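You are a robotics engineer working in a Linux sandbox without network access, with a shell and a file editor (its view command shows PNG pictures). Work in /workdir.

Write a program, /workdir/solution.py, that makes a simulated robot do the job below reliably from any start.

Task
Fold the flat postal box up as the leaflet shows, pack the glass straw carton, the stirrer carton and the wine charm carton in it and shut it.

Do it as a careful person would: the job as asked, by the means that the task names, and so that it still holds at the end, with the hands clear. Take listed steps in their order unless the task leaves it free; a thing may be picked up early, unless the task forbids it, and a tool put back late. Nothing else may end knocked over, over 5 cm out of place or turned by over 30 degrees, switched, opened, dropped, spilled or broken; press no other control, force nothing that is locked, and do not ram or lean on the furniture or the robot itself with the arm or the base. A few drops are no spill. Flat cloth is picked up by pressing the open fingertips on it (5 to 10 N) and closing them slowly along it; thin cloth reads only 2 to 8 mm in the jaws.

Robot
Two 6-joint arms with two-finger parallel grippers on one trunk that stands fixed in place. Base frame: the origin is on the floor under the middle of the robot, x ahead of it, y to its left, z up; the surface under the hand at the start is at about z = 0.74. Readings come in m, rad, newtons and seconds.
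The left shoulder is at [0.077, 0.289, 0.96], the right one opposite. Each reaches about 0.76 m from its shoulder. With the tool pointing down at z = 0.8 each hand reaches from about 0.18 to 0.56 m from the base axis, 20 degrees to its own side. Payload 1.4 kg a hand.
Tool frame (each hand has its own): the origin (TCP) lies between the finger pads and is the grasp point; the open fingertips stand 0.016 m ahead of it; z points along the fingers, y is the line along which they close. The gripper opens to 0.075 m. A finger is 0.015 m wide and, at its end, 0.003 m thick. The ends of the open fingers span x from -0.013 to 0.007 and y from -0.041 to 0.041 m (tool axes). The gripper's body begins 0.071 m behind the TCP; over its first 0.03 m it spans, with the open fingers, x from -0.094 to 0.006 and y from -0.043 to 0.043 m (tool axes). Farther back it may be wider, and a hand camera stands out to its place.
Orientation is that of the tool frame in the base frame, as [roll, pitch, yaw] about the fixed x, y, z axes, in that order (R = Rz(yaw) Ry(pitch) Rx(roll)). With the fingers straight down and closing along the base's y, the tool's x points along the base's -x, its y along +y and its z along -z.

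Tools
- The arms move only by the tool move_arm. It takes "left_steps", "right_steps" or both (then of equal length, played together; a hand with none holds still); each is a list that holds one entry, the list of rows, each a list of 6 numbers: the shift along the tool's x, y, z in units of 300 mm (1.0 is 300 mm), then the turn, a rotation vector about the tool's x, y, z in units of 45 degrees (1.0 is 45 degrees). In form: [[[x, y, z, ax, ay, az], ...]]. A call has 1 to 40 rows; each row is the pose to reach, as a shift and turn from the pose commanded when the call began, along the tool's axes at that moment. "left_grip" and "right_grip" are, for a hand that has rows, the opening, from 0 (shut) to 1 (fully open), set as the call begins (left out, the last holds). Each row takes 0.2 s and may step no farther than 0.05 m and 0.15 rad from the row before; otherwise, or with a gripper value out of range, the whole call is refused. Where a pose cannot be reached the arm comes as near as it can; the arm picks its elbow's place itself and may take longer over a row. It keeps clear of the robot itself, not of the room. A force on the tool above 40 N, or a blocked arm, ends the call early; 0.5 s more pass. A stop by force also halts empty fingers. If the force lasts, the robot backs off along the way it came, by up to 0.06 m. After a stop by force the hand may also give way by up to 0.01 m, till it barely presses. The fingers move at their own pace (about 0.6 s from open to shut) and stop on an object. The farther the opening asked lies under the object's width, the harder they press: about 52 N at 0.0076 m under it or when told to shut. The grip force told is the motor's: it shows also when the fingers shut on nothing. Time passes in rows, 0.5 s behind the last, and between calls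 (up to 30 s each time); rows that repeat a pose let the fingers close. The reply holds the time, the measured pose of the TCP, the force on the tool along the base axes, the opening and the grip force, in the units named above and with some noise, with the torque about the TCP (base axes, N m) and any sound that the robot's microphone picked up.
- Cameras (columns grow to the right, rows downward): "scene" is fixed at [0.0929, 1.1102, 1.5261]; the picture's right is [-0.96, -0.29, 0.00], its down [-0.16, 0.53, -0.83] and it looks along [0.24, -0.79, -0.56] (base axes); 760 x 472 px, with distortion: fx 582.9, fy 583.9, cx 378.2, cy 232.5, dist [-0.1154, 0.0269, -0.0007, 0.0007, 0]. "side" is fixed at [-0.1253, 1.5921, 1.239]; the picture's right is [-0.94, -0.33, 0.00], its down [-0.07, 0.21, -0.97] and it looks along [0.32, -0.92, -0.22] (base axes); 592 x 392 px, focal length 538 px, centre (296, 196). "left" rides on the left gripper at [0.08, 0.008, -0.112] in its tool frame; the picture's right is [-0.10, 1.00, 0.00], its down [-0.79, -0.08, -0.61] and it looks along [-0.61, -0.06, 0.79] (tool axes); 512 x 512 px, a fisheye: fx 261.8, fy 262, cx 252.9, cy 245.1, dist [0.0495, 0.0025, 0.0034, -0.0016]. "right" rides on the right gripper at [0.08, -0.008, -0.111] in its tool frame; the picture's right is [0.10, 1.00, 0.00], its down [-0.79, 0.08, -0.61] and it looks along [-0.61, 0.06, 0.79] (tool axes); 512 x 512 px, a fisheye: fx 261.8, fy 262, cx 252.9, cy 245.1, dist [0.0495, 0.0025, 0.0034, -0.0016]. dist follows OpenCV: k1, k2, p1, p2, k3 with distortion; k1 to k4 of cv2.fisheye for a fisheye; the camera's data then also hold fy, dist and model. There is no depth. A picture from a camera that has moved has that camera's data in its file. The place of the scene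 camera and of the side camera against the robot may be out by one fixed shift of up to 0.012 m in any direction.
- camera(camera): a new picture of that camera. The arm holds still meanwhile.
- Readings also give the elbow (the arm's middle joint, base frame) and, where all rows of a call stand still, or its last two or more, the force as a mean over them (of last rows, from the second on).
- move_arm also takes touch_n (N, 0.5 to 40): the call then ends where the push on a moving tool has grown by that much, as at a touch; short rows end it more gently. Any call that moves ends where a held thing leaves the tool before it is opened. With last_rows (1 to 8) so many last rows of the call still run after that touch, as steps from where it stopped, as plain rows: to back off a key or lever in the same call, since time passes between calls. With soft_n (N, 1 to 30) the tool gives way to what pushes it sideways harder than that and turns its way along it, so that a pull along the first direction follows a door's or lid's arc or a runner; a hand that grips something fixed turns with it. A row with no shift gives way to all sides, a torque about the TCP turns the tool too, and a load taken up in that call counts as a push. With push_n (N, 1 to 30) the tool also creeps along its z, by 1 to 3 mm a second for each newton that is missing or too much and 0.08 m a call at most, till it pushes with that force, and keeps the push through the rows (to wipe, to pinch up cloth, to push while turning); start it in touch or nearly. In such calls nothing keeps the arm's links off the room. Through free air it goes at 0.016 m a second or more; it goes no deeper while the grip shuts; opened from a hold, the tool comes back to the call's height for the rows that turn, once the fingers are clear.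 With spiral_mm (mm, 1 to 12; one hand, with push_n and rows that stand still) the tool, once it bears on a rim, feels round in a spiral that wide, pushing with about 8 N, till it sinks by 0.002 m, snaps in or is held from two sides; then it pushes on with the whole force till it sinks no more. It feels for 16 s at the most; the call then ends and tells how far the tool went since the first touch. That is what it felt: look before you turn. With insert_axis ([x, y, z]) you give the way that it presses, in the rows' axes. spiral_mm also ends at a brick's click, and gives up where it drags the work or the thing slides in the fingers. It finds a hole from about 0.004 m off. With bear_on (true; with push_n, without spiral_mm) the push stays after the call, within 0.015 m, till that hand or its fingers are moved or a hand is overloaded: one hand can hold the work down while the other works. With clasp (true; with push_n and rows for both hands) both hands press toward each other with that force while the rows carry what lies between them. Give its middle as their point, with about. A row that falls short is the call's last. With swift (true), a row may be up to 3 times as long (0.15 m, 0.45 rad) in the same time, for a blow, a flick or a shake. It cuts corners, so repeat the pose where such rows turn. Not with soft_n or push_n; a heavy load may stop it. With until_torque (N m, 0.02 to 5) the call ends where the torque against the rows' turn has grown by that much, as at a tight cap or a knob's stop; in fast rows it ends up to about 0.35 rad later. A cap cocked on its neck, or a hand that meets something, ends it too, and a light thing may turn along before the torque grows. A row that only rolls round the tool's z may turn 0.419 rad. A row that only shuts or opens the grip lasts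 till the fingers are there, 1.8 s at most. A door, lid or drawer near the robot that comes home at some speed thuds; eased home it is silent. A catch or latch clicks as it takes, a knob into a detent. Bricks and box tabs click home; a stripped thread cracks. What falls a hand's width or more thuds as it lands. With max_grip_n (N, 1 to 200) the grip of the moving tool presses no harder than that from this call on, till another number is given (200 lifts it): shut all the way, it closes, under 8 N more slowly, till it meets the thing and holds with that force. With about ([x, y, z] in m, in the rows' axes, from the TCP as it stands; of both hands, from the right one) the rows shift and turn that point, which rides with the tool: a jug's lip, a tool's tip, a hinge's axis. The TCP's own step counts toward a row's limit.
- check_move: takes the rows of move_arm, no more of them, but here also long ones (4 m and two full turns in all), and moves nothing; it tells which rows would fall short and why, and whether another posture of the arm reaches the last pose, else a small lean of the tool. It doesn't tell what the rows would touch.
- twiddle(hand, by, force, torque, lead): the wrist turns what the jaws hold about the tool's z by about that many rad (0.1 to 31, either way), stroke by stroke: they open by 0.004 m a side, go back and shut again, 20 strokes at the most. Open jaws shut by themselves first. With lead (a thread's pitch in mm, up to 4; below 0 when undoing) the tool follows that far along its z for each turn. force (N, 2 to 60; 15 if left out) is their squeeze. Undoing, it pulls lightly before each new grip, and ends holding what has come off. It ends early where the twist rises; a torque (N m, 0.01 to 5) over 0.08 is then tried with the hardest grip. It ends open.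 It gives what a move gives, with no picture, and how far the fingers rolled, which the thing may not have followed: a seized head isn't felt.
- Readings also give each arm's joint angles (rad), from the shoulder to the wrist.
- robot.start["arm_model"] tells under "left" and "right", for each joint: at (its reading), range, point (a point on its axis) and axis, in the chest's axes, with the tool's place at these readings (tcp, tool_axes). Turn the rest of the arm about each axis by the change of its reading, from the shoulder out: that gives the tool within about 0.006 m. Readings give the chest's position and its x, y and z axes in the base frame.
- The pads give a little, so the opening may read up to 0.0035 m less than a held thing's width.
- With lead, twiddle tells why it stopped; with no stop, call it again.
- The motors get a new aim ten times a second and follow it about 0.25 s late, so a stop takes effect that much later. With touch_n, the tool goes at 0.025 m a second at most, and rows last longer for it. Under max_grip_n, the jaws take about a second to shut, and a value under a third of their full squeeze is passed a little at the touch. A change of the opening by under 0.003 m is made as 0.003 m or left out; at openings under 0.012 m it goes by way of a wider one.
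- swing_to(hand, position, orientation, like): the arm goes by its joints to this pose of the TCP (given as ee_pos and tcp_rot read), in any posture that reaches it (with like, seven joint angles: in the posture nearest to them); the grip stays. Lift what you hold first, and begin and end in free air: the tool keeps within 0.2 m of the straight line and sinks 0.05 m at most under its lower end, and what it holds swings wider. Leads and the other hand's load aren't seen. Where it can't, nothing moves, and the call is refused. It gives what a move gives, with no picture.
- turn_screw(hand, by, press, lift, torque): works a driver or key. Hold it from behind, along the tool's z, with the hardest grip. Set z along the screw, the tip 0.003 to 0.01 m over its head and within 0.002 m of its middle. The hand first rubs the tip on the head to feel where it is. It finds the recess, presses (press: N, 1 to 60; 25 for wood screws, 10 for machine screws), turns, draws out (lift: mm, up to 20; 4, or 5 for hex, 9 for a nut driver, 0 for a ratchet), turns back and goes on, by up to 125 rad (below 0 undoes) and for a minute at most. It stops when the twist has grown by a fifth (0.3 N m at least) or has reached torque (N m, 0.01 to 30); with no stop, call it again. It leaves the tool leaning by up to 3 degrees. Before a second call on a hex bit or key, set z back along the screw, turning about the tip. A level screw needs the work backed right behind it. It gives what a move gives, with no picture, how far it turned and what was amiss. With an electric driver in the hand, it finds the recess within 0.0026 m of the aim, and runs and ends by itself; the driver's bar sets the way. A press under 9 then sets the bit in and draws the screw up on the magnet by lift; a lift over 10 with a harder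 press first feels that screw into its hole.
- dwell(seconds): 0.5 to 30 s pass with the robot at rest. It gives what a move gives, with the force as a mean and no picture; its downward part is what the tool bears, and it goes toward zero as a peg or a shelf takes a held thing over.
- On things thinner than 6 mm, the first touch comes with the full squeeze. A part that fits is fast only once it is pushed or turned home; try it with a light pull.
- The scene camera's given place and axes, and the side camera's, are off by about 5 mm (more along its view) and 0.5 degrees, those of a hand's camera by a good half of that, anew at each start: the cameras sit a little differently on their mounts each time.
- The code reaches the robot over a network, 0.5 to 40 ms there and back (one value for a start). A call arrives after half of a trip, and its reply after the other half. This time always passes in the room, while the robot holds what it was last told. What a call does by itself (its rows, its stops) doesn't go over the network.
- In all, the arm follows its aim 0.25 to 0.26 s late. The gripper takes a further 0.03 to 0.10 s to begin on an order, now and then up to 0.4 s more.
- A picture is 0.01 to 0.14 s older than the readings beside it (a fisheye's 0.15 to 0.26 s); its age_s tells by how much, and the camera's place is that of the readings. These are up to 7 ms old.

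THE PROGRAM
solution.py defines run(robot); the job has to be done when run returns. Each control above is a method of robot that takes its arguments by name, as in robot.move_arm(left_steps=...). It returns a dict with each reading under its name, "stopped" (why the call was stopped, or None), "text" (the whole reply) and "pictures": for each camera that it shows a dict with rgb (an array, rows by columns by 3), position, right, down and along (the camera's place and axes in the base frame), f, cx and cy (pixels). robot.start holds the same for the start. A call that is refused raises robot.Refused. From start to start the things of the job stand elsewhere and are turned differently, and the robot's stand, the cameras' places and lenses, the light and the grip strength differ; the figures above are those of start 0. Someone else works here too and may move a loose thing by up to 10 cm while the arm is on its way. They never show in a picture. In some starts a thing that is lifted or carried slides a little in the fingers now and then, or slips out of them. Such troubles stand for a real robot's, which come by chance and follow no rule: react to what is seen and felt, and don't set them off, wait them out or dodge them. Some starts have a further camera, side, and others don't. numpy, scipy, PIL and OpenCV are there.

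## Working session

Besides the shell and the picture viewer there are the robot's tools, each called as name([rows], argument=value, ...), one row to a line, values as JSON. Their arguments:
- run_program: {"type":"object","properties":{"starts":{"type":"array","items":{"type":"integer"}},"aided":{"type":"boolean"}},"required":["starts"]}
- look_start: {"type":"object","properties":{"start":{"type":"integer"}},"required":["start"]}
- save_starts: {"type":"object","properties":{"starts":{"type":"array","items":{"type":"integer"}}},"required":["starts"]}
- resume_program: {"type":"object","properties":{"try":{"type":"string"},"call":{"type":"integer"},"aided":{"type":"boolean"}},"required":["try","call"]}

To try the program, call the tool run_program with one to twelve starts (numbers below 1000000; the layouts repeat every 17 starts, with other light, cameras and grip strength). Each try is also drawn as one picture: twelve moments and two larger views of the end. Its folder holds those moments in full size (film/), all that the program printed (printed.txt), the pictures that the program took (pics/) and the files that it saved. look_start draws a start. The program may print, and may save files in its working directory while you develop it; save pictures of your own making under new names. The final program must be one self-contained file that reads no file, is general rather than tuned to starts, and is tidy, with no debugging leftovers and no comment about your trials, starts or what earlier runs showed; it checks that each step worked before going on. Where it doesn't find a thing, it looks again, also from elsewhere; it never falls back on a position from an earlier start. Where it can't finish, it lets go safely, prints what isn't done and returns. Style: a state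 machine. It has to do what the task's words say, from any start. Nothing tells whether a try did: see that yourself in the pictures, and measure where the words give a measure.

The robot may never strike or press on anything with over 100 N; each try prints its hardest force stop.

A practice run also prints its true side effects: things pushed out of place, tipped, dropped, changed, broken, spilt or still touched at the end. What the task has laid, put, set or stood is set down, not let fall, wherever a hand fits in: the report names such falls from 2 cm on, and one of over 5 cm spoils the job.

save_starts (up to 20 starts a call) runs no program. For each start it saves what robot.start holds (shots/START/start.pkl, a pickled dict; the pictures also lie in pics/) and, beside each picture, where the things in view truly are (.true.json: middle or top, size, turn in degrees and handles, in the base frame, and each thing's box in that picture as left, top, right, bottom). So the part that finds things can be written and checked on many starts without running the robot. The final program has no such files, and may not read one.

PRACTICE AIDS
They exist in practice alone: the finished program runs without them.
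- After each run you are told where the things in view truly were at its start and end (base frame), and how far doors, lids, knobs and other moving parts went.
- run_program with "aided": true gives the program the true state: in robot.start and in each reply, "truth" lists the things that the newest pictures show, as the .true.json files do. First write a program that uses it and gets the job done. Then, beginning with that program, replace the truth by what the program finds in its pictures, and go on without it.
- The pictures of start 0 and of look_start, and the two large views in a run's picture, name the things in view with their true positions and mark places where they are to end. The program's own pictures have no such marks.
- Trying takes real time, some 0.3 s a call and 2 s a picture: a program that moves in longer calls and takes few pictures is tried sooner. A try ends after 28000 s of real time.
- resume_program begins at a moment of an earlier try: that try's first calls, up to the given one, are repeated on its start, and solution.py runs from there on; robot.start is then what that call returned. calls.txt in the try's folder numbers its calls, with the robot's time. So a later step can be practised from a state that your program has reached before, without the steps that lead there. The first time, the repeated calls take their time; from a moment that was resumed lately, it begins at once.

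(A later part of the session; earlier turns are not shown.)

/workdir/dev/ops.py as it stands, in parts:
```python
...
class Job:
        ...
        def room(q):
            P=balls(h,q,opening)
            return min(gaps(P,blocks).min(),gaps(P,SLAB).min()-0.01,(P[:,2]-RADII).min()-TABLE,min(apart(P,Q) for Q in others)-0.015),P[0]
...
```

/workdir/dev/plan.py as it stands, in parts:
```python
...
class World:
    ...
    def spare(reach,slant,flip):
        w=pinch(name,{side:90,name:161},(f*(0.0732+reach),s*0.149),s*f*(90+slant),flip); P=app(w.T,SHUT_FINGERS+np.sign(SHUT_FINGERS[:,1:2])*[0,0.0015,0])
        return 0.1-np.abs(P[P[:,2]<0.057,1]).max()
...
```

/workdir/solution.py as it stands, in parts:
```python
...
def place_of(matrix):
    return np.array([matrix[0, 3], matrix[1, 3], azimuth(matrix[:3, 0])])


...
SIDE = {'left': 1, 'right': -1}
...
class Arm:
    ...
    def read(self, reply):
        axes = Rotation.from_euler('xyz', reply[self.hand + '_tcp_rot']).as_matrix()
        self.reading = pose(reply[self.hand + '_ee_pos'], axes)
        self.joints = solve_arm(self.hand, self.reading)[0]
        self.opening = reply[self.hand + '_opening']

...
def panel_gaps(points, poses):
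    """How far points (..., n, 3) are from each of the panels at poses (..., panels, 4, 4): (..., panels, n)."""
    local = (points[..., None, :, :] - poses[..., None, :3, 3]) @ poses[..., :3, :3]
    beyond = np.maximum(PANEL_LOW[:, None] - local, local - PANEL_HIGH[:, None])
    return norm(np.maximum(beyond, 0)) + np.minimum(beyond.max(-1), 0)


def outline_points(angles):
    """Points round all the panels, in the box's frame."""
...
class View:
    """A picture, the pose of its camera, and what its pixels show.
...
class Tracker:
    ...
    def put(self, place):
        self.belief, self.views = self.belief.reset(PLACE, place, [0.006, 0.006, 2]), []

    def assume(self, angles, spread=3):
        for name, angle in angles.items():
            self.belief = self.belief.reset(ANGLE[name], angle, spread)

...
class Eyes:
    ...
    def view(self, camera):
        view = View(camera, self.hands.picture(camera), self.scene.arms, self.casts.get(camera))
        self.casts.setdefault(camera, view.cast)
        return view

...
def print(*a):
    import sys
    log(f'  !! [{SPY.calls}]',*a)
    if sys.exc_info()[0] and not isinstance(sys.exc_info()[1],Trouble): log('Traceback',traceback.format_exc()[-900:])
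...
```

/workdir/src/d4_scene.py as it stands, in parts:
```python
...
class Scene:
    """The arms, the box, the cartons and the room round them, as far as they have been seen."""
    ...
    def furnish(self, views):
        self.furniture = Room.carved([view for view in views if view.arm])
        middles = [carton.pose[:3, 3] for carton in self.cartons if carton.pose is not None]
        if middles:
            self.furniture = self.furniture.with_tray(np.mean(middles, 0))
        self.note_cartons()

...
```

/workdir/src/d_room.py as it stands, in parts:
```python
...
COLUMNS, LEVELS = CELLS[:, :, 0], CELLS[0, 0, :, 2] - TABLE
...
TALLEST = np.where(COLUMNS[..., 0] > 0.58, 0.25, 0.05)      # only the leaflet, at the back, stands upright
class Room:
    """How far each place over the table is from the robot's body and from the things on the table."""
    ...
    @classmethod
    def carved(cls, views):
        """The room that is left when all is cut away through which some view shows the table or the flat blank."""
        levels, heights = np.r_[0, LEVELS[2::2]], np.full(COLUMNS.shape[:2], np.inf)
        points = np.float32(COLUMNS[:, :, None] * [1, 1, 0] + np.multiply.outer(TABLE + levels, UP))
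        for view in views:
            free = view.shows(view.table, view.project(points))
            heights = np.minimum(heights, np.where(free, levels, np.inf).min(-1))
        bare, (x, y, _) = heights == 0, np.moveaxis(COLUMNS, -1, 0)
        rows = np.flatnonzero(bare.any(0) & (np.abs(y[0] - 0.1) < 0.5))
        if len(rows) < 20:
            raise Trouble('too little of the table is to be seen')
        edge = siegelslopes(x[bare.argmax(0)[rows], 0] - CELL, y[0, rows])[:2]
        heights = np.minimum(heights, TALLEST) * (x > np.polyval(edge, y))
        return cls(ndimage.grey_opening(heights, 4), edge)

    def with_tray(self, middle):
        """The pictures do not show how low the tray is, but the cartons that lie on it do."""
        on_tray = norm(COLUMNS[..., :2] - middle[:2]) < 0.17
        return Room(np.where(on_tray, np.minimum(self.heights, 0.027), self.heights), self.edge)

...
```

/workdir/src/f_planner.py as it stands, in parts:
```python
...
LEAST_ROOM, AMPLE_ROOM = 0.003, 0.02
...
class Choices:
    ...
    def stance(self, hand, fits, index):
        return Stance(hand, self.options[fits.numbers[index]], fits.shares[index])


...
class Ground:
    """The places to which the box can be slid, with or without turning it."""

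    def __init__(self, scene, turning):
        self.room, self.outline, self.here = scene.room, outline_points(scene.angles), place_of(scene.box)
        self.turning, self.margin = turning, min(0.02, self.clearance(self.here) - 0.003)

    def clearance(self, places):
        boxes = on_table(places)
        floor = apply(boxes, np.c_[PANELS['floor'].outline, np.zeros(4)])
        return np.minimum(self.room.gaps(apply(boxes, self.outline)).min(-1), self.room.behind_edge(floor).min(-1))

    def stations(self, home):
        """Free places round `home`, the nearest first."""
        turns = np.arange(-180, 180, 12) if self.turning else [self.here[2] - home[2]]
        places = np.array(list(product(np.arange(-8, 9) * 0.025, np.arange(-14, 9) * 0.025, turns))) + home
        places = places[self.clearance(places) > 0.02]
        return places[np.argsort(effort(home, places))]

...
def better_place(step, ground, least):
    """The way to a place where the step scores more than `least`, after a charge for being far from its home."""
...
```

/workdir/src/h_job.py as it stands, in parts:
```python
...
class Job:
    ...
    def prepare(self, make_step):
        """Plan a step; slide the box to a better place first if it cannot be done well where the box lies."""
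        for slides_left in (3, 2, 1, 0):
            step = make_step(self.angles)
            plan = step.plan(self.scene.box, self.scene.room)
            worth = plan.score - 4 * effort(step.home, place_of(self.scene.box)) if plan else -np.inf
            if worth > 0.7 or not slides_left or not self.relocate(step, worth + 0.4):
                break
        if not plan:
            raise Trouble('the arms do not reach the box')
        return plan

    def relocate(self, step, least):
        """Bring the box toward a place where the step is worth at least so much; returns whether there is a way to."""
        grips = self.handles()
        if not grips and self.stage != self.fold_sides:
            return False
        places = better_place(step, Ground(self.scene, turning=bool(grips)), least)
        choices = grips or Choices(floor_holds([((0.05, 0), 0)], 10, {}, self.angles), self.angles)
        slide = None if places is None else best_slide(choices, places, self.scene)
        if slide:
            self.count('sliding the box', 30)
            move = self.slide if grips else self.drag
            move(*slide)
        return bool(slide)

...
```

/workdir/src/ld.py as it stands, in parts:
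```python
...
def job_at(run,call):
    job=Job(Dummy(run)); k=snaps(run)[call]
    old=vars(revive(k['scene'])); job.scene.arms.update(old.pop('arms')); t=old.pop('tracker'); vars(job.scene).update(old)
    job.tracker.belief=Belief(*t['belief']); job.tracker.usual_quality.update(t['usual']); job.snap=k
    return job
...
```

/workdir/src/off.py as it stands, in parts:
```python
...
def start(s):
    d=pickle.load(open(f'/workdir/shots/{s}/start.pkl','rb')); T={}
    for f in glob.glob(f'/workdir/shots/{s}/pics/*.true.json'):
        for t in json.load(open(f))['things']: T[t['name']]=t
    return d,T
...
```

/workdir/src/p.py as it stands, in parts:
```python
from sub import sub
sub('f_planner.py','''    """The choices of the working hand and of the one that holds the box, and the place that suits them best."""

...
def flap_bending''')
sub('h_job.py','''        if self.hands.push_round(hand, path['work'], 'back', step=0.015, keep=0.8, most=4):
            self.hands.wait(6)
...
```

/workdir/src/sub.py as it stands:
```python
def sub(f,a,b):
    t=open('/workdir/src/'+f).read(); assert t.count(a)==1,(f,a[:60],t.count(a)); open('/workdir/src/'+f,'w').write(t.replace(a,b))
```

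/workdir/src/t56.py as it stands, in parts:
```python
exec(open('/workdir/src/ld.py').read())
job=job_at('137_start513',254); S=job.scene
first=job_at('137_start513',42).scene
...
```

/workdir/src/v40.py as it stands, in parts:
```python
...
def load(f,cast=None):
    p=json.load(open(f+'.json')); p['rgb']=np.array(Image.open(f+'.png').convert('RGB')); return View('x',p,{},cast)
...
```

```bash
cd /workdir/src; cat > /tmp/e1.py <<'E'
from sub import sub
sub('d_room.py','''    def carved(cls, views):
        """The room that is left when all is cut away through which some view shows the table or the flat blank."""
''','''    def carved(cls, views, panels):
        """The room that is left when all is cut away through which some view shows the table or the flat blank.

        Nothing stands where the blank's panels lie, however pale the light makes them.
        """
''')
sub('d_room.py','''        heights = np.minimum(heights, TALLEST) * (x > np.polyval(edge, y))
''','''        beside_blank = panel_gaps(COLUMNS.reshape(-1, 3), panels).min(0).reshape(x.shape) > 0.012
        heights = np.minimum(heights, TALLEST) * (x > np.polyval(edge, y)) * beside_blank
''')
sub('d4_scene.py','Room.carved([view for view in views if view.arm])','Room.carved([view for view in views if view.arm], self.panels)')
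sub('f_planner.py','''    """The places to which the box can be slid, with or without turning it."""

    def __init__(self, scene, turning):
        self.room, self.outline, self.here = scene.room, outline_points(scene.angles), place_of(scene.box)
        self.turning, self.margin = turning, min(0.02, self.clearance(self.here) - 0.003)
''','''    """The places to which the box can be slid, with or without turning it, that leave so much room to spare."""

    def __init__(self, scene, turning, spare):
        self.room, self.outline, self.here = scene.room, outline_points(scene.angles), place_of(scene.box)
        self.turning, self.spare, self.margin = turning, spare, min(spare, self.clearance(self.here) - 0.003)
''')
sub('f_planner.py','places[self.clearance(places) > 0.02]','places[self.clearance(places) > self.spare]')
sub('h_job.py','''            if worth > 0.7 or not slides_left or not self.relocate(step, worth + 0.4):
                break
''','''            spares = (AMPLE_ROOM,) if plan else (AMPLE_ROOM, AMPLE_ROOM / 2)
            if worth > 0.7 or not slides_left or not any(self.relocate(step, worth + 0.4, spare) for spare in spares):
                break
''')
sub('h_job.py','def relocate(self, step, least):','def relocate(self, step, least, spare):')
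sub('h_job.py','places = better_place(step, Ground(self.scene, turning=bool(grips)), least)','places = better_place(step, Ground(self.scene, bool(grips), spare), least)')
E
PYTHONPATH=. python3 /tmp/e1.py && ./mk.sh; grep -n "^AMPLE_ROOM\|^LEAST_ROOM\|relocate(\|Ground(\|carved(" ../solution.py; awk 'length>120' ../solution.py; grep -c "development only" ../solution.py
cat > t57.py <<'E'
exec(open('/workdir/src/ld.py').read())
# the map, from the start views of a saved start
st=pickle.load(open('/workdir/shots/71/start.pkl','rb')); first=job_at('137_start513',42).scene
sc=Scene(st); V=[View(n,st['pictures'][n],sc.arms) for n in SIDE]
far=first.panels+0; far[:,0,3]+=5
a,b=Room.carved(V,first.panels),Room.carved(V,far); print('cells',(a.heights>0).sum(),(b.heights>0).sum(),a.edge,b.edge)
covered=panel_gaps(COLUMNS.reshape(-1,3),first.panels).min(0).reshape(COLUMNS.shape[:2])<0.012
for name in ('clear','phantom'):
    job=job_at('137_start513',254); S=job.scene
    if name=='clear': S.room=Room(S.room.heights*~covered,S.room.edge)
    job.tracker.put(np.array([0.393,0.253,57])); job.tracker.assume(dict(side_l=89.4,side_r=90,ear_lf=95,ear_rf=93,ear_lb=95,ear_rb=95,front=17.7))
    job.stage=job.fold_front
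    def slide(stance,places): print('  slide',stance.hand,places[-1]); job.tracker.put(places[-1])
    job.slide=slide
    for k in range(2):
        try: pl=job.prepare(rolling); print(name,'plan',round(pl.score,2),pl.worker.hand,place_of(S.box)); break
        except Trouble as e: print(name,e)
E
time timeout 100 python3 t57.py
```

```text
1118:    def carved(cls, views, panels):
1295:        self.furniture = Room.carved([view for view in views if view.arm], self.panels)
1579:LEAST_ROOM, AMPLE_ROOM = 0.003, 0.02
2670:            if worth > 0.7 or not slides_left or not any(self.relocate(step, worth + 0.4, spare) for spare in spares):
2676:    def relocate(self, step, least, spare):
2681:        places = better_place(step, Ground(self.scene, bool(grips), spare), least)
0
cells 5408 5614 (np.float64(0.10128205128205135), np.float64(0.1718910256410256)) (np.float64(0.10128205128205135), np.float64(0.1718910256410256))
  slide left [  0.505   0.443 -83.643]
  slide left [  0.36    0.245 226.   ]
clear plan 1.18 left [   0.36     0.245 -134.   ]
  slide left [  0.46   0.22 -26.  ]
phantom plan -0.04 left [  0.46   0.22 -26.  ]
real	0m12.783s
user	0m11.337s
sys	0m0.894s
```

run_program(starts=[513,530,547,611,613,618,626,640,646,655,659,668])

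```text
start 513: the program ran to its end; ended at 2059 s after 1115 calls; force stops 0; side effects: none; picture: runs/138_start513/film.png
truly, at the start (base frame, m): flat postal box middle [0.467, 0.347, 0.741], turned -101.0 degrees; glass straw carton middle [0.428, 0.005, 0.753], turned 50.0 degrees; flat postal box inside top [0.468, 0.347, 0.743], turned -101.0 degrees; stirrer carton middle [0.483, -0.046, 0.753], turned 47.0 degrees; wine charm carton middle [0.536, -0.096, 0.754], turned 44.0 degrees; flat postal box right front ear middle [0.342, 0.241, 0.741], turned to -0.0 degrees (shut 90.0, open 0.0); flat postal box right side middle [0.443, 0.221, 0.741], turned to 0.0 degrees (shut 90.0, open 0.0); flat postal box front wall middle [0.365, 0.367, 0.741], turned to -0.0 degrees (shut 90.0, open 0.0); flat postal box wall top middle [0.336, 0.372, 0.741], turned to -0.0 degrees (shut 90.0, open 0.0); flat postal box inner wall middle [0.307, 0.378, 0.741], turned to 0.0 degrees (shut 90.0, open 0.0); flat postal box right back ear middle [0.544, 0.203, 0.741], turned to 0.0 degrees (shut 90.0, open 0.0); flat postal box back wall middle [0.568, 0.328, 0.741], turned to -0.0 degrees (shut 90.0, open 0.0); white order tray middle [0.483, -0.046, 0.746], turned 47.0 degrees; flat postal box left front ear middle [0.39, 0.492, 0.741], turned to -0.0 degrees (shut 90.0, open 0.0); flat postal box right lid wing middle [0.646, 0.194, 0.741], turned to 0.0 degrees (shut 90.0, open 0.0); flat postal box left side middle [0.49, 0.473, 0.741], turned to 0.0 degrees (shut 90.0, open 0.0)
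truly, at the end (base frame, m): flat postal box middle [0.404, 0.202, 0.741], turned -9.0 degrees; glass straw carton middle [0.407, 0.214, 0.752], turned -99.0 degrees; flat postal box inside top [0.404, 0.204, 0.743], turned -9.0 degrees; stirrer carton middle [0.454, 0.2, 0.752], turned 81.0 degrees; wine charm carton middle [0.351, 0.217, 0.753], turned 81.0 degrees; flat postal box left back ear middle [0.344, 0.285, 0.768], turned to 91.9 degrees (shut 90.0, open 0.0); flat postal box back wall middle [0.416, 0.279, 0.768], turned to 88.0 degrees (shut 90.0, open 0.0); flat postal box lid middle [0.405, 0.209, 0.791], turned to 94.5 degrees (shut 90.0, open 0.0); flat postal box left lid wing middle [0.311, 0.222, 0.771], turned to 95.9 degrees (shut 90.0, open 0.0); flat postal box right back ear middle [0.487, 0.262, 0.768], turned to 92.0 degrees (shut 90.0, open 0.0); flat postal box left side middle [0.303, 0.218, 0.768], turned to 89.8 degrees (shut 90.0, open 0.0); white order tray middle [0.482, -0.046, 0.746], turned 47.0 degrees; flat postal box right lid wing middle [0.498, 0.191, 0.771], turned to 95.5 degrees (shut 90.0, open 0.0); flat postal box wall top middle [0.392, 0.129, 0.794], turned to 91.7 degrees (shut 90.0, open 0.0); flat postal box right side middle [0.504, 0.186, 0.768], turned to 90.1 degrees (shut 90.0, open 0.0); flat postal box left front ear middle [0.321, 0.141, 0.768], turned to 89.6 degrees (shut 90.0, open 0.0)
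truly, parts that move: flat postal box right front ear turns from 90 (shut) to 0 (open) degrees: -0 at the start, -76.1 to 160.9 on the way, 89.6 at the end; flat postal box right side turns from 90 (shut) to 0 (open) degrees: 0 at the start, 0 to 160.3 on the way, 90.1 at the end; flat postal box front wall turns from 90 (shut) to 0 (open) degrees: -0 at the start, -1.7 to 90.7 on the way, 89.5 at the end; flat postal box wall top turns from 90 (shut) to 0 (open) degrees: -0 at the start, -0.3 to 98.4 on the way, 91.7 at the end; flat postal box inner wall turns from 90 (shut) to 0 (open) degrees: 0 at the start, 0 to 109.3 on the way, 87.6 at the end; flat postal box right back ear turns from 90 (shut) to 0 (open) degrees: 0 at the start, -76.1 to 160.5 on the way, 92 at the end; flat postal box back wall turns from 90 (shut) to 0 (open) degrees: -0 at the start, -2 to 89.3 on the way, 88 at the end; flat postal box left front ear turns from 90 (shut) to 0 (open) degrees: -0 at the start, -62.2 to 161.3 on the way, 89.6 at the end
In state fold_front: stopped in row 6 (right hand): the arm was blocked (hand on something outside); the commanded pose is now the measured one.
In state pack: the fingers have not come down beside the stirrer carton.

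start 530: the program ran to its end; ended at 1891 s after 1021 calls; force stops 0; side effects: none; picture: runs/138_start530/film.png
truly, at the start (base frame, m): flat postal box middle [0.467, 0.347, 0.741], turned -101.0 degrees; glass straw carton middle [0.428, 0.005, 0.753], turned 50.0 degrees; flat postal box inside top [0.468, 0.347, 0.743], turned -101.0 degrees; stirrer carton middle [0.483, -0.046, 0.753], turned 47.0 degrees; wine charm carton middle [0.536, -0.096, 0.754], turned 44.0 degrees; flat postal box right front ear middle [0.342, 0.241, 0.741], turned to -0.0 degrees (shut 90.0, open 0.0); flat postal box front wall middle [0.365, 0.367, 0.741], turned to -0.0 degrees (shut 90.0, open 0.0); flat postal box right side middle [0.443, 0.221, 0.741], turned to 0.0 degrees (shut 90.0, open 0.0); flat postal box wall top middle [0.336, 0.372, 0.741], turned to -0.0 degrees (shut 90.0, open 0.0); flat postal box inner wall middle [0.307, 0.378, 0.741], turned to 0.0 degrees (shut 90.0, open 0.0); flat postal box right back ear middle [0.544, 0.203, 0.741], turned to 0.0 degrees (shut 90.0, open 0.0); flat postal box back wall middle [0.568, 0.328, 0.741], turned to -0.0 degrees (shut 90.0, open 0.0); flat postal box left front ear middle [0.39, 0.492, 0.741], turned to -0.0 degrees (shut 90.0, open 0.0); flat postal box left side middle [0.49, 0.473, 0.741], turned to 0.0 degrees (shut 90.0, open 0.0); flat postal box left back ear middle [0.591, 0.454, 0.741], turned to 0.0 degrees (shut 90.0, open 0.0); flat postal box right lid wing middle [0.646, 0.194, 0.741], turned to 0.0 degrees (shut 90.0, open 0.0)
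truly, at the end (base frame, m): flat postal box middle [0.335, 0.172, 0.741], turned 4.0 degrees; glass straw carton middle [0.334, 0.184, 0.752], turned -85.0 degrees; flat postal box inside top [0.335, 0.174, 0.743], turned 4.0 degrees; stirrer carton middle [0.385, 0.184, 0.752], turned 94.0 degrees; wine charm carton middle [0.281, 0.176, 0.753], turned 93.0 degrees; flat postal box right back ear middle [0.402, 0.25, 0.768], turned to 90.8 degrees (shut 90.0, open 0.0); flat postal box back wall middle [0.329, 0.25, 0.768], turned to 87.9 degrees (shut 90.0, open 0.0); flat postal box lid middle [0.335, 0.179, 0.791], turned to 94.7 degrees (shut 90.0, open 0.0); flat postal box left back ear middle [0.258, 0.24, 0.768], turned to 90.8 degrees (shut 90.0, open 0.0); flat postal box right lid wing middle [0.43, 0.184, 0.771], turned to 94.6 degrees (shut 90.0, open 0.0); flat postal box right side middle [0.436, 0.18, 0.768], turned to 89.8 degrees (shut 90.0, open 0.0); white order tray middle [0.483, -0.048, 0.746], turned 47.0 degrees; flat postal box left lid wing middle [0.24, 0.17, 0.771], turned to 95.0 degrees (shut 90.0, open 0.0); flat postal box left side middle [0.234, 0.165, 0.768], turned to 90.4 degrees (shut 90.0, open 0.0); yellow t-shirt middle [0.629, -0.328, 0.772], its own corners (two of the hem, then the upper outer ends) [[0.625, -0.249, 0.741], [0.633, -0.321, 0.741], [0.531, -0.377, 0.741], [0.706, -0.273, 0.741]], the middle of its top edge [0.607, -0.412, 0.745], 20% lying open; flat postal box wall top middle [0.34, 0.099, 0.795], turned to 87.0 degrees (shut 90.0, open 0.0)
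truly, parts that move: flat postal box right front ear turns from 90 (shut) to 0 (open) degrees: -0 at the start, -71.3 to 160.5 on the way, 89.6 at the end; flat postal box front wall turns from 90 (shut) to 0 (open) degrees: -0 at the start, -8.9 to 90.6 on the way, 89.5 at the end; flat postal box right side turns from 90 (shut) to 0 (open) degrees: 0 at the start, 0 to 159 on the way, 89.8 at the end; flat postal box wall top turns from 90 (shut) to 0 (open) degrees: -0 at the start, -0.3 to 98.7 on the way, 87 at the end; flat postal box inner wall turns from 90 (shut) to 0 (open) degrees: 0 at the start, 0 to 109.3 on the way, 92.3 at the end; flat postal box right back ear turns from 90 (shut) to 0 (open) degrees: 0 at the start, -71.3 to 161 on the way, 90.8 at the end; flat postal box back wall turns from 90 (shut) to 0 (open) degrees: -0 at the start, -2.3 to 90.6 on the way, 87.9 at the end; flat postal box left front ear turns from 90 (shut) to 0 (open) degrees: -0 at the start, -62.3 to 161.2 on the way, 89.6 at the end

start 547: the program ran to its end; ended at 1834 s after 1001 calls; force stops 0; side effects: none; picture: runs/138_start547/film.png
truly, at the start (base frame, m): flat postal box middle [0.467, 0.347, 0.741], turned -101.0 degrees; glass straw carton middle [0.428, 0.005, 0.753], turned 50.0 degrees; flat postal box inside top [0.468, 0.347, 0.743], turned -101.0 degrees; stirrer carton middle [0.483, -0.046, 0.753], turned 47.0 degrees; wine charm carton middle [0.536, -0.097, 0.754], turned 44.0 degrees; flat postal box right front ear middle [0.342, 0.241, 0.741], turned to -0.0 degrees (shut 90.0, open 0.0); flat postal box wall top middle [0.336, 0.372, 0.741], turned to -0.0 degrees (shut 90.0, open 0.0); flat postal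 box inner wall middle [0.307, 0.377, 0.741], turned to 0.0 degrees (shut 90.0, open 0.0); flat postal box front wall middle [0.365, 0.366, 0.741], turned to -0.0 degrees (shut 90.0, open 0.0); flat postal box right side middle [0.443, 0.221, 0.741], turned to 0.0 degrees (shut 90.0, open 0.0); flat postal box right back ear middle [0.544, 0.202, 0.741], turned to 0.0 degrees (shut 90.0, open 0.0); flat postal box left front ear middle [0.39, 0.492, 0.741], turned to -0.0 degrees (shut 90.0, open 0.0); flat postal box back wall middle [0.568, 0.328, 0.741], turned to -0.0 degrees (shut 90.0, open 0.0); flat postal box left side middle [0.491, 0.473, 0.741], turned to 0.0 degrees (shut 90.0, open 0.0); yellow t-shirt middle [0.629, -0.328, 0.772], its own corners (two of the hem, then the upper outer ends) [[0.625, -0.249, 0.741], [0.633, -0.321, 0.741], [0.531, -0.377, 0.741], [0.706, -0.273, 0.741]], the middle of its top edge [0.607, -0.412, 0.745], 20% lying open; white order tray middle [0.483, -0.046, 0.746], turned 47.0 degrees
truly, at the end (base frame, m): flat postal box middle [0.339, 0.176, 0.741], turned 4.0 degrees; glass straw carton middle [0.337, 0.188, 0.752], turned -86.0 degrees; flat postal box inside top [0.339, 0.177, 0.743], turned 4.0 degrees; stirrer carton middle [0.386, 0.186, 0.752], turned 93.0 degrees; wine charm carton middle [0.284, 0.18, 0.753], turned 94.0 degrees; flat postal box back wall middle [0.333, 0.253, 0.768], turned to 88.0 degrees (shut 90.0, open 0.0); flat postal box right back ear middle [0.406, 0.253, 0.768], turned to 91.6 degrees (shut 90.0, open 0.0); flat postal box left back ear middle [0.262, 0.243, 0.768], turned to 91.6 degrees (shut 90.0, open 0.0); flat postal box lid middle [0.338, 0.182, 0.791], turned to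 94.6 degrees (shut 90.0, open 0.0); flat postal box right lid wing middle [0.433, 0.187, 0.771], turned to 96.5 degrees (shut 90.0, open 0.0); flat postal box right side middle [0.44, 0.183, 0.768], turned to 89.8 degrees (shut 90.0, open 0.0); white order tray middle [0.483, -0.048, 0.746], turned 46.0 degrees; flat postal box left lid wing middle [0.243, 0.174, 0.771], turned to 92.8 degrees (shut 90.0, open 0.0); flat postal box left side middle [0.238, 0.169, 0.768], turned to 90.3 degrees (shut 90.0, open 0.0); flat postal box wall top middle [0.344, 0.102, 0.795], turned to 88.0 degrees (shut 90.0, open 0.0); yellow t-shirt middle [0.629, -0.328, 0.772], its own corners (two of the hem, then the upper outer ends) [[0.625, -0.249, 0.741], [0.633, -0.321, 0.741], [0.531, -0.377, 0.741], [0.706, -0.273, 0.741]], the middle of its top edge [0.607, -0.412, 0.745], 20% lying open
truly, parts that move: flat postal box right front ear turns from 90 (shut) to 0 (open) degrees: -0 at the start, -73.6 to 160.4 on the way, 89.6 at the end; flat postal box wall top turns from 90 (shut) to 0 (open) degrees: -0 at the start, -0.2 to 98.5 on the way, 88 at the end; flat postal box inner wall turns from 90 (shut) to 0 (open) degrees: 0 at the start, 0 to 108.5 on the way, 91.2 at the end; flat postal box front wall turns from 90 (shut) to 0 (open) degrees: -0 at the start, -0.9 to 90.7 on the way, 89.5 at the end; flat postal box right side turns from 90 (shut) to 0 (open) degrees: 0 at the start, 0 to 159.7 on the way, 89.8 at the end; flat postal box right back ear turns from 90 (shut) to 0 (open) degrees: 0 at the start, -73.6 to 161 on the way, 91.6 at the end; flat postal box left front ear turns from 90 (shut) to 0 (open) degrees: -0 at the start, -49.9 to 161.5 on the way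, 89.6 at the end; flat postal box back wall turns from 90 (shut) to 0 (open) degrees: -0 at the start, -1.6 to 90.6 on the way, 88 at the end

start 611: the program ran to its end; ended at 1828 s after 979 calls; force stops 0; side effects: none; picture: runs/138_start611/film.png
truly, at the start (base frame, m): flat postal box middle [0.409, 0.248, 0.741], turned -79.0 degrees; glass straw carton middle [0.516, -0.158, 0.753], turned -167.0 degrees; flat postal box inside top [0.411, 0.248, 0.743], turned -79.0 degrees; stirrer carton middle [0.503, -0.085, 0.753], turned -170.0 degrees; wine charm carton middle [0.49, -0.013, 0.754], turned -173.0 degrees; flat postal box front wall middle [0.307, 0.228, 0.741], turned to -0.0 degrees (shut 90.0, open 0.0); flat postal box wall top middle [0.278, 0.222, 0.741], turned to -0.0 degrees (shut 90.0, open 0.0); flat postal box inner wall middle [0.249, 0.216, 0.741], turned to 0.0 degrees (shut 90.0, open 0.0); flat postal box left front ear middle [0.284, 0.354, 0.741], turned to -0.0 degrees (shut 90.0, open 0.0); flat postal box left side middle [0.384, 0.373, 0.741], turned to 0.0 degrees (shut 90.0, open 0.0); flat postal box right front ear middle [0.333, 0.102, 0.741], turned to -0.0 degrees (shut 90.0, open 0.0); flat postal box back wall middle [0.51, 0.267, 0.741], turned to -0.0 degrees (shut 90.0, open 0.0); flat postal box right side middle [0.433, 0.122, 0.741], turned to 0.0 degrees (shut 90.0, open 0.0); flat postal box left back ear middle [0.485, 0.393, 0.741], turned to 0.0 degrees (shut 90.0, open 0.0); flat postal box right back ear middle [0.534, 0.141, 0.741], turned to 0.0 degrees (shut 90.0, open 0.0); yellow t-shirt middle [0.579, -0.328, 0.772], its own corners (two of the hem, then the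 upper outer ends) [[0.575, -0.249, 0.741], [0.583, -0.321, 0.741], [0.481, -0.377, 0.741], [0.656, -0.273, 0.741]], the middle of its top edge [0.557, -0.412, 0.745], 20% lying open
truly, at the end (base frame, m): flat postal box middle [0.393, 0.145, 0.741], turned -8.0 degrees; glass straw carton middle [0.392, 0.153, 0.752], turned -100.0 degrees; flat postal box inside top [0.393, 0.147, 0.743], turned -8.0 degrees; stirrer carton middle [0.438, 0.143, 0.752], turned -100.0 degrees; wine charm carton middle [0.338, 0.164, 0.753], turned 82.0 degrees; flat postal box left back ear middle [0.332, 0.227, 0.768], turned to 91.8 degrees (shut 90.0, open 0.0); flat postal box back wall middle [0.404, 0.222, 0.768], turned to 87.9 degrees (shut 90.0, open 0.0); flat postal box lid middle [0.394, 0.152, 0.793], turned to 93.2 degrees (shut 90.0, open 0.0); flat postal box right back ear middle [0.475, 0.206, 0.768], turned to 92.0 degrees (shut 90.0, open 0.0); yellow t-shirt middle [0.579, -0.328, 0.772], its own corners (two of the hem, then the upper outer ends) [[0.575, -0.249, 0.741], [0.583, -0.321, 0.741], [0.481, -0.377, 0.741], [0.656, -0.273, 0.741]], the middle of its top edge [0.557, -0.412, 0.745], 20% lying open; white order tray middle [0.503, -0.085, 0.746], turned -170.0 degrees; flat postal box left lid wing middle [0.3, 0.163, 0.773], turned to 97.5 degrees (shut 90.0, open 0.0); flat postal box left side middle [0.293, 0.16, 0.768], turned to 89.9 degrees (shut 90.0, open 0.0); flat postal box right lid wing middle [0.488, 0.135, 0.773], turned to 95.7 degrees (shut 90.0, open 0.0); flat postal box wall top middle [0.382, 0.073, 0.795], turned to 85.8 degrees (shut 90.0, open 0.0); flat postal box right side middle [0.493, 0.131, 0.768], turned to 90.6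 degrees (shut 90.0, open 0.0)
truly, parts that move: flat postal box front wall turns from 90 (shut) to 0 (open) degrees: -0 at the start, -3.1 to 90.6 on the way, 89.5 at the end; flat postal box wall top turns from 90 (shut) to 0 (open) degrees: -0 at the start, -0.3 to 98.6 on the way, 85.8 at the end; flat postal box inner wall turns from 90 (shut) to 0 (open) degrees: 0 at the start, 0 to 109.4 on the way, 93.4 at the end; flat postal box left front ear turns from 90 (shut) to 0 (open) degrees: -0 at the start, -53.4 to 160.8 on the way, 89.6 at the end; flat postal box left side turns from 90 (shut) to 0 (open) degrees: 0 at the start, 0 to 154.8 on the way, 89.9 at the end; flat postal box right front ear turns from 90 (shut) to 0 (open) degrees: -0 at the start, -74.6 to 157.7 on the way, 89.6 at the end; flat postal box back wall turns from 90 (shut) to 0 (open) degrees: -0 at the start, -1.6 to 89.3 on the way, 87.9 at the end; flat postal box right side turns from 90 (shut) to 0 (open) degrees: 0 at the start, 0 to 160.1 on the way, 90.6 at the end

start 613: the program ran to its end; ended at 1925 s after 1080 calls; force stops 1, the hardest at 40 N; side effects: none; picture: runs/138_start613/film.png
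truly, at the start (base frame, m): flat postal box middle [0.352, 0.164, 0.741], turned -106.0 degrees; glass straw carton middle [0.329, -0.269, 0.753], turned 157.0 degrees; flat postal box inside top [0.354, 0.164, 0.743], turned -106.0 degrees; stirrer carton middle [0.362, -0.202, 0.753], turned 154.0 degrees; wine charm carton middle [0.395, -0.137, 0.754], turned 151.0 degrees; white order tray middle [0.362, -0.202, 0.746], turned 154.0 degrees; flat postal box right side middle [0.316, 0.042, 0.741], turned to 0.0 degrees (shut 90.0, open 0.0); flat postal box right front ear middle [0.218, 0.071, 0.741], turned to -0.0 degrees (shut 90.0, open 0.0); flat postal box front wall middle [0.253, 0.194, 0.741], turned to -0.0 degrees (shut 90.0, open 0.0); flat postal box right back ear middle [0.414, 0.013, 0.741], turned to 0.0 degrees (shut 90.0, open 0.0); flat postal box wall top middle [0.225, 0.202, 0.741], turned to -0.0 degrees (shut 90.0, open 0.0); flat postal box back wall middle [0.451, 0.135, 0.741], turned to -0.0 degrees (shut 90.0, open 0.0); flat postal box inner wall middle [0.196, 0.21, 0.741], turned to -0.0 degrees (shut 90.0, open 0.0); flat postal box left side middle [0.389, 0.287, 0.741], turned to 0.0 degrees (shut 90.0, open 0.0); flat postal box left front ear middle [0.29, 0.316, 0.741], turned to -0.0 degrees (shut 90.0, open 0.0); flat postal box right lid wing middle [0.515, -0.006, 0.741], turned to 0.0 degrees (shut 90.0, open 0.0)
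truly, at the end (base frame, m): flat postal box middle [0.356, 0.093, 0.741], turned -9.0 degrees; glass straw carton middle [0.355, 0.102, 0.752], turned -99.0 degrees; flat postal box inside top [0.356, 0.094, 0.743], turned -9.0 degrees; stirrer carton middle [0.402, 0.09, 0.752], turned -99.0 degrees; wine charm carton middle [0.302, 0.111, 0.753], turned -99.0 degrees; white order tray middle [0.362, -0.203, 0.746], turned 154.0 degrees; flat postal box back wall middle [0.368, 0.169, 0.768], turned to 87.9 degrees (shut 90.0, open 0.0); flat postal box wall top middle [0.345, 0.02, 0.795], turned to 86.1 degrees (shut 90.0, open 0.0); flat postal box left back ear middle [0.296, 0.175, 0.768], turned to 91.2 degrees (shut 90.0, open 0.0); flat postal box right back ear middle [0.438, 0.154, 0.767], turned to 91.3 degrees (shut 90.0, open 0.0); flat postal box right front ear middle [0.416, 0.009, 0.767], turned to 89.6 degrees (shut 90.0, open 0.0); flat postal box front wall middle [0.344, 0.017, 0.768], turned to 89.5 degrees (shut 90.0, open 0.0); flat postal box inner wall middle [0.346, 0.024, 0.769], turned to 93.1 degrees (shut 90.0, open 0.0); flat postal box lid flap middle [0.346, 0.028, 0.766], turned to 85.2 degrees (shut 90.0, open 0.0); flat postal box lid middle [0.357, 0.1, 0.791], turned to 94.6 degrees (shut 90.0, open 0.0); flat postal box left front ear middle [0.274, 0.031, 0.768], turned to 89.6 degrees (shut 90.0, open 0.0)
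truly, parts that move: flat postal box right side turns from 90 (shut) to 0 (open) degrees: 0 at the start, 0 to 159.8 on the way, 91 at the end; flat postal box right front ear turns from 90 (shut) to 0 (open) degrees: -0 at the start, -74.2 to 159.5 on the way, 89.6 at the end; flat postal box front wall turns from 90 (shut) to 0 (open) degrees: -0 at the start, -4.1 to 90.6 on the way, 89.5 at the end; flat postal box right back ear turns from 90 (shut) to 0 (open) degrees: 0 at the start, -74.1 to 161.4 on the way, 91.3 at the end; flat postal box wall top turns from 90 (shut) to 0 (open) degrees: -0 at the start, -0.2 to 98.9 on the way, 86.1 at the end; flat postal box back wall turns from 90 (shut) to 0 (open) degrees: -0 at the start, -1.6 to 88.3 on the way, 87.9 at the end; flat postal box inner wall turns from 90 (shut) to 0 (open) degrees: -0 at the start, -0.1 to 109.5 on the way, 93.1 at the end; flat postal box left side turns from 90 (shut) to 0 (open) degrees: 0 at the start, 0 to 159.2 on the way, 90.3 at the end
In state fold_sides: stopped in row 1 (left hand): the force on the tool passed its limit at 40 N (the readings are from after the stop); the commanded pose is now the measured one.

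start 618: the program ran to its end; ended at 2076 s after 1145 calls; force stops 0; side effects: none; picture: runs/138_start618/film.png
truly, at the start (base frame, m): flat postal box middle [0.415, 0.251, 0.741], turned -43.0 degrees; glass straw carton middle [0.411, -0.178, 0.753], turned -123.0 degrees; flat postal box inside top [0.416, 0.252, 0.743], turned -43.0 degrees; stirrer carton middle [0.35, -0.134, 0.753], turned -126.0 degrees; wine charm carton middle [0.291, -0.09, 0.754], turned -129.0 degrees; flat postal box front wall middle [0.344, 0.175, 0.741], turned to -0.0 degrees (shut 90.0, open 0.0); flat postal box wall top middle [0.324, 0.154, 0.741], turned to -0.0 degrees (shut 90.0, open 0.0); flat postal box inner wall middle [0.304, 0.132, 0.741], turned to 0.0 degrees (shut 90.0, open 0.0); flat postal box left front ear middle [0.252, 0.264, 0.741], turned to -0.0 degrees (shut 90.0, open 0.0); flat postal box left side middle [0.322, 0.338, 0.741], turned to 0.0 degrees (shut 90.0, open 0.0); flat postal box right front ear middle [0.438, 0.088, 0.741], turned to -0.0 degrees (shut 90.0, open 0.0); flat postal box right side middle [0.508, 0.163, 0.741], turned to 0.0 degrees (shut 90.0, open 0.0); flat postal box back wall middle [0.486, 0.326, 0.741], turned to -0.0 degrees (shut 90.0, open 0.0); yellow t-shirt middle [0.58, -0.428, 0.772], its own corners (two of the hem, then the upper outer ends) [[0.575, -0.349, 0.741], [0.583, -0.421, 0.741], [0.481, -0.477, 0.741], [0.656, -0.373, 0.741]], the middle of its top edge [0.557, -0.512, 0.745], 20% lying open; flat postal box left back ear middle [0.392, 0.413, 0.741], turned to 0.0 degrees (shut 90.0, open 0.0); flat postal box right back ear middle [0.579, 0.238, 0.741], turned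 to 0.0 degrees (shut 90.0, open 0.0)
truly, at the end (base frame, m): flat postal box middle [0.365, 0.123, 0.741], turned -8.0 degrees; glass straw carton middle [0.365, 0.134, 0.752], turned -100.0 degrees; flat postal box inside top [0.366, 0.124, 0.743], turned -8.0 degrees; stirrer carton middle [0.413, 0.122, 0.752], turned -99.0 degrees; wine charm carton middle [0.311, 0.142, 0.753], turned -99.0 degrees; white order tray middle [0.35, -0.134, 0.746], turned -126.0 degrees; flat postal box back wall middle [0.377, 0.199, 0.768], turned to 87.9 degrees (shut 90.0, open 0.0); flat postal box left back ear middle [0.304, 0.205, 0.768], turned to 91.4 degrees (shut 90.0, open 0.0); flat postal box right back ear middle [0.447, 0.184, 0.768], turned to 91.3 degrees (shut 90.0, open 0.0); flat postal box lid middle [0.366, 0.13, 0.792], turned to 94.3 degrees (shut 90.0, open 0.0); flat postal box wall top middle [0.355, 0.05, 0.795], turned to 85.1 degrees (shut 90.0, open 0.0); flat postal box left lid wing middle [0.272, 0.141, 0.771], turned to 96.4 degrees (shut 90.0, open 0.0); flat postal box right front ear middle [0.426, 0.04, 0.768], turned to 89.6 degrees (shut 90.0, open 0.0); flat postal box front wall middle [0.354, 0.047, 0.768], turned to 89.5 degrees (shut 90.0, open 0.0); flat postal box left side middle [0.265, 0.137, 0.768], turned to 89.8 degrees (shut 90.0, open 0.0); flat postal box inner wall middle [0.355, 0.054, 0.769], turned to 94.1 degrees (shut 90.0, open 0.0)
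truly, parts that move: flat postal box front wall turns from 90 (shut) to 0 (open) degrees: -0 at the start, -1.6 to 90.6 on the way, 89.5 at the end; flat postal box wall top turns from 90 (shut) to 0 (open) degrees: -0 at the start, -0.3 to 98.3 on the way, 85.1 at the end; flat postal box inner wall turns from 90 (shut) to 0 (open) degrees: 0 at the start, -0.1 to 109.7 on the way, 94.1 at the end; flat postal box left front ear turns from 90 (shut) to 0 (open) degrees: -0 at the start, -59.7 to 161.2 on the way, 89.6 at the end; flat postal box left side turns from 90 (shut) to 0 (open) degrees: 0 at the start, 0 to 155.2 on the way, 89.8 at the end; flat postal box right front ear turns from 90 (shut) to 0 (open) degrees: -0 at the start, -74.9 to 160.4 on the way, 89.6 at the end; flat postal box right side turns from 90 (shut) to 0 (open) degrees: 0 at the start, 0 to 160.1 on the way, 90.3 at the end; flat postal box back wall turns from 90 (shut) to 0 (open) degrees: -0 at the start, -2.3 to 88.7 on the way, 87.9 at the end

start 626: the program ran to its end; ended at 2057 s after 1100 calls; force stops 0; side effects: none; picture: runs/138_start626/film.png
truly, at the start (base frame, m): flat postal box middle [0.471, 0.21, 0.741], turned -38.0 degrees; glass straw carton middle [0.414, -0.098, 0.753], turned -66.0 degrees; flat postal box inside top [0.472, 0.212, 0.743], turned -38.0 degrees; stirrer carton middle [0.343, -0.125, 0.753], turned -69.0 degrees; wine charm carton middle [0.275, -0.15, 0.754], turned -72.0 degrees; flat postal box left front ear middle [0.307, 0.208, 0.741], turned to -0.0 degrees (shut 90.0, open 0.0); flat postal box left side middle [0.37, 0.289, 0.741], turned to 0.0 degrees (shut 90.0, open 0.0); white order tray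 middle [0.343, -0.125, 0.746], turned -69.0 degrees; flat postal box front wall middle [0.408, 0.129, 0.741], turned to -0.0 degrees (shut 90.0, open 0.0); flat postal box wall top middle [0.39, 0.105, 0.741], turned to -0.0 degrees (shut 90.0, open 0.0); flat postal box inner wall middle [0.372, 0.082, 0.741], turned to 0.0 degrees (shut 90.0, open 0.0); flat postal box left back ear middle [0.433, 0.37, 0.741], turned to 0.0 degrees (shut 90.0, open 0.0); flat postal box back wall middle [0.535, 0.292, 0.741], turned to -0.0 degrees (shut 90.0, open 0.0); flat postal box right front ear middle [0.509, 0.051, 0.741], turned to -0.0 degrees (shut 90.0, open 0.0); flat postal box right side middle [0.573, 0.132, 0.741], turned to 0.0 degrees (shut 90.0, open 0.0); flat postal box left lid wing middle [0.504, 0.444, 0.741], turned to 0.0 degrees (shut 90.0, open 0.0)
truly, at the end (base frame, m): flat postal box middle [0.367, 0.126, 0.741], turned -8.0 degrees; glass straw carton middle [0.369, 0.137, 0.752], turned -99.0 degrees; flat postal box inside top [0.367, 0.127, 0.743], turned -8.0 degrees; stirrer carton middle [0.417, 0.127, 0.752], turned -98.0 degrees; wine charm carton middle [0.314, 0.142, 0.753], turned 82.0 degrees; white order tray middle [0.344, -0.125, 0.746], turned -69.0 degrees; flat postal box back wall middle [0.378, 0.202, 0.768], turned to 87.9 degrees (shut 90.0, open 0.0); flat postal box left back ear middle [0.306, 0.207, 0.768], turned to 90.8 degrees (shut 90.0, open 0.0); flat postal box right back ear middle [0.449, 0.188, 0.768], turned to 90.5 degrees (shut 90.0, open 0.0); flat postal box lid middle [0.368, 0.132, 0.791], turned to 94.7 degrees (shut 90.0, open 0.0); flat postal box wall top middle [0.357, 0.053, 0.795], turned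 to 85.2 degrees (shut 90.0, open 0.0); flat postal box left lid wing middle [0.274, 0.143, 0.771], turned to 96.6 degrees (shut 90.0, open 0.0); flat postal box left side middle [0.267, 0.139, 0.768], turned to 90.3 degrees (shut 90.0, open 0.0); yellow t-shirt middle [0.579, -0.428, 0.772], its own corners (two of the hem, then the upper outer ends) [[0.575, -0.349, 0.741], [0.583, -0.421, 0.741], [0.481, -0.477, 0.741], [0.656, -0.373, 0.741]], the middle of its top edge [0.557, -0.512, 0.745], 20% lying open; flat postal box right front ear middle [0.429, 0.043, 0.768], turned to 89.6 degrees (shut 90.0, open 0.0); flat postal box front wall middle [0.357, 0.049, 0.768], turned to 89.5 degrees (shut 90.0, open 0.0)
truly, parts that move: flat postal box left front ear turns from 90 (shut) to 0 (open) degrees: -0 at the start, -48.7 to 160.5 on the way, 89.6 at the end; flat postal box left side turns from 90 (shut) to 0 (open) degrees: 0 at the start, 0 to 153.5 on the way, 90.3 at the end; flat postal box front wall turns from 90 (shut) to 0 (open) degrees: -0 at the start, -5.5 to 90.6 on the way, 89.5 at the end; flat postal box wall top turns from 90 (shut) to 0 (open) degrees: -0 at the start, -0.3 to 98.7 on the way, 85.2 at the end; flat postal box inner wall turns from 90 (shut) to 0 (open) degrees: 0 at the start, 0 to 109.2 on the way, 94 at the end; flat postal box left back ear turns from 90 (shut) to 0 (open) degrees: 0 at the start, -49 to 161.5 on the way, 90.8 at the end; flat postal box back wall turns from 90 (shut) to 0 (open) degrees: -0 at the start, -2.3 to 87.9 on the way, 87.9 at the end; flat postal box right front ear turns from 90 (shut) to 0 (open) degrees: -0 at the start, -70.1 to 160.6 on the way, 89.6 at the end

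start 640: the program ran to its end; ended at 1816 s after 980 calls; force stops 0; side effects: none; picture: runs/138_start640/film.png
truly, at the start (base frame, m): flat postal box middle [0.409, 0.198, 0.741], turned 41.0 degrees; glass straw carton middle [0.498, -0.191, 0.753], turned -110.0 degrees; flat postal box inside top [0.408, 0.199, 0.743], turned 41.0 degrees; stirrer carton middle [0.429, -0.162, 0.753], turned -113.0 degrees; wine charm carton middle [0.362, -0.134, 0.754], turned -116.0 degrees; white order tray middle [0.429, -0.162, 0.746], turned -113.0 degrees; flat postal box left front ear middle [0.38, 0.037, 0.741], turned to -0.0 degrees (shut 90.0, open 0.0); flat postal box left side middle [0.312, 0.114, 0.741], turned to 0.0 degrees (shut 90.0, open 0.0); flat postal box left back ear middle [0.245, 0.192, 0.741], turned to 0.0 degrees (shut 90.0, open 0.0); flat postal box back wall middle [0.342, 0.276, 0.741], turned to -0.0 degrees (shut 90.0, open 0.0); flat postal box front wall middle [0.477, 0.12, 0.741], turned to -0.0 degrees (shut 90.0, open 0.0); flat postal box wall top middle [0.497, 0.097, 0.741], turned to -0.0 degrees (shut 90.0, open 0.0); flat postal box left lid wing middle [0.187, 0.276, 0.741], turned to 0.0 degrees (shut 90.0, open 0.0); flat postal box inner wall middle [0.516, 0.075, 0.741], turned to 0.0 degrees (shut 90.0, open 0.0); flat postal box lid middle [0.278, 0.35, 0.741], turned to -0.0 degrees (shut 90.0, open 0.0); flat postal box right side middle [0.506, 0.282, 0.741], turned to 0.0 degrees (shut 90.0, open 0.0)
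truly, at the end (base frame, m): flat postal box middle [0.406, 0.175, 0.741], turned -10.0 degrees; glass straw carton middle [0.408, 0.187, 0.752], turned -100.0 degrees; flat postal box inside top [0.406, 0.177, 0.743], turned -10.0 degrees; stirrer carton middle [0.456, 0.172, 0.752], turned -100.0 degrees; wine charm carton middle [0.354, 0.191, 0.753], turned -100.0 degrees; flat postal box left back ear middle [0.347, 0.259, 0.768], turned to 91.9 degrees (shut 90.0, open 0.0); white order tray middle [0.429, -0.162, 0.746], turned -113.0 degrees; flat postal box back wall middle [0.419, 0.252, 0.768], turned to 87.9 degrees (shut 90.0, open 0.0); flat postal box lid middle [0.407, 0.182, 0.794], turned to 92.9 degrees (shut 90.0, open 0.0); flat postal box left lid wing middle [0.313, 0.195, 0.773], turned to 96.6 degrees (shut 90.0, open 0.0); flat postal box right back ear middle [0.489, 0.234, 0.768], turned to 92.4 degrees (shut 90.0, open 0.0); flat postal box left side middle [0.306, 0.192, 0.768], turned to 89.8 degrees (shut 90.0, open 0.0); flat postal box right lid wing middle [0.501, 0.163, 0.773], turned to 94.2 degrees (shut 90.0, open 0.0); flat postal box wall top middle [0.394, 0.103, 0.795], turned to 86.2 degrees (shut 90.0, open 0.0); flat postal box right side middle [0.506, 0.158, 0.768], turned to 91.0 degrees (shut 90.0, open 0.0); flat postal box left front ear middle [0.323, 0.115, 0.768], turned to 89.6 degrees (shut 90.0, open 0.0)
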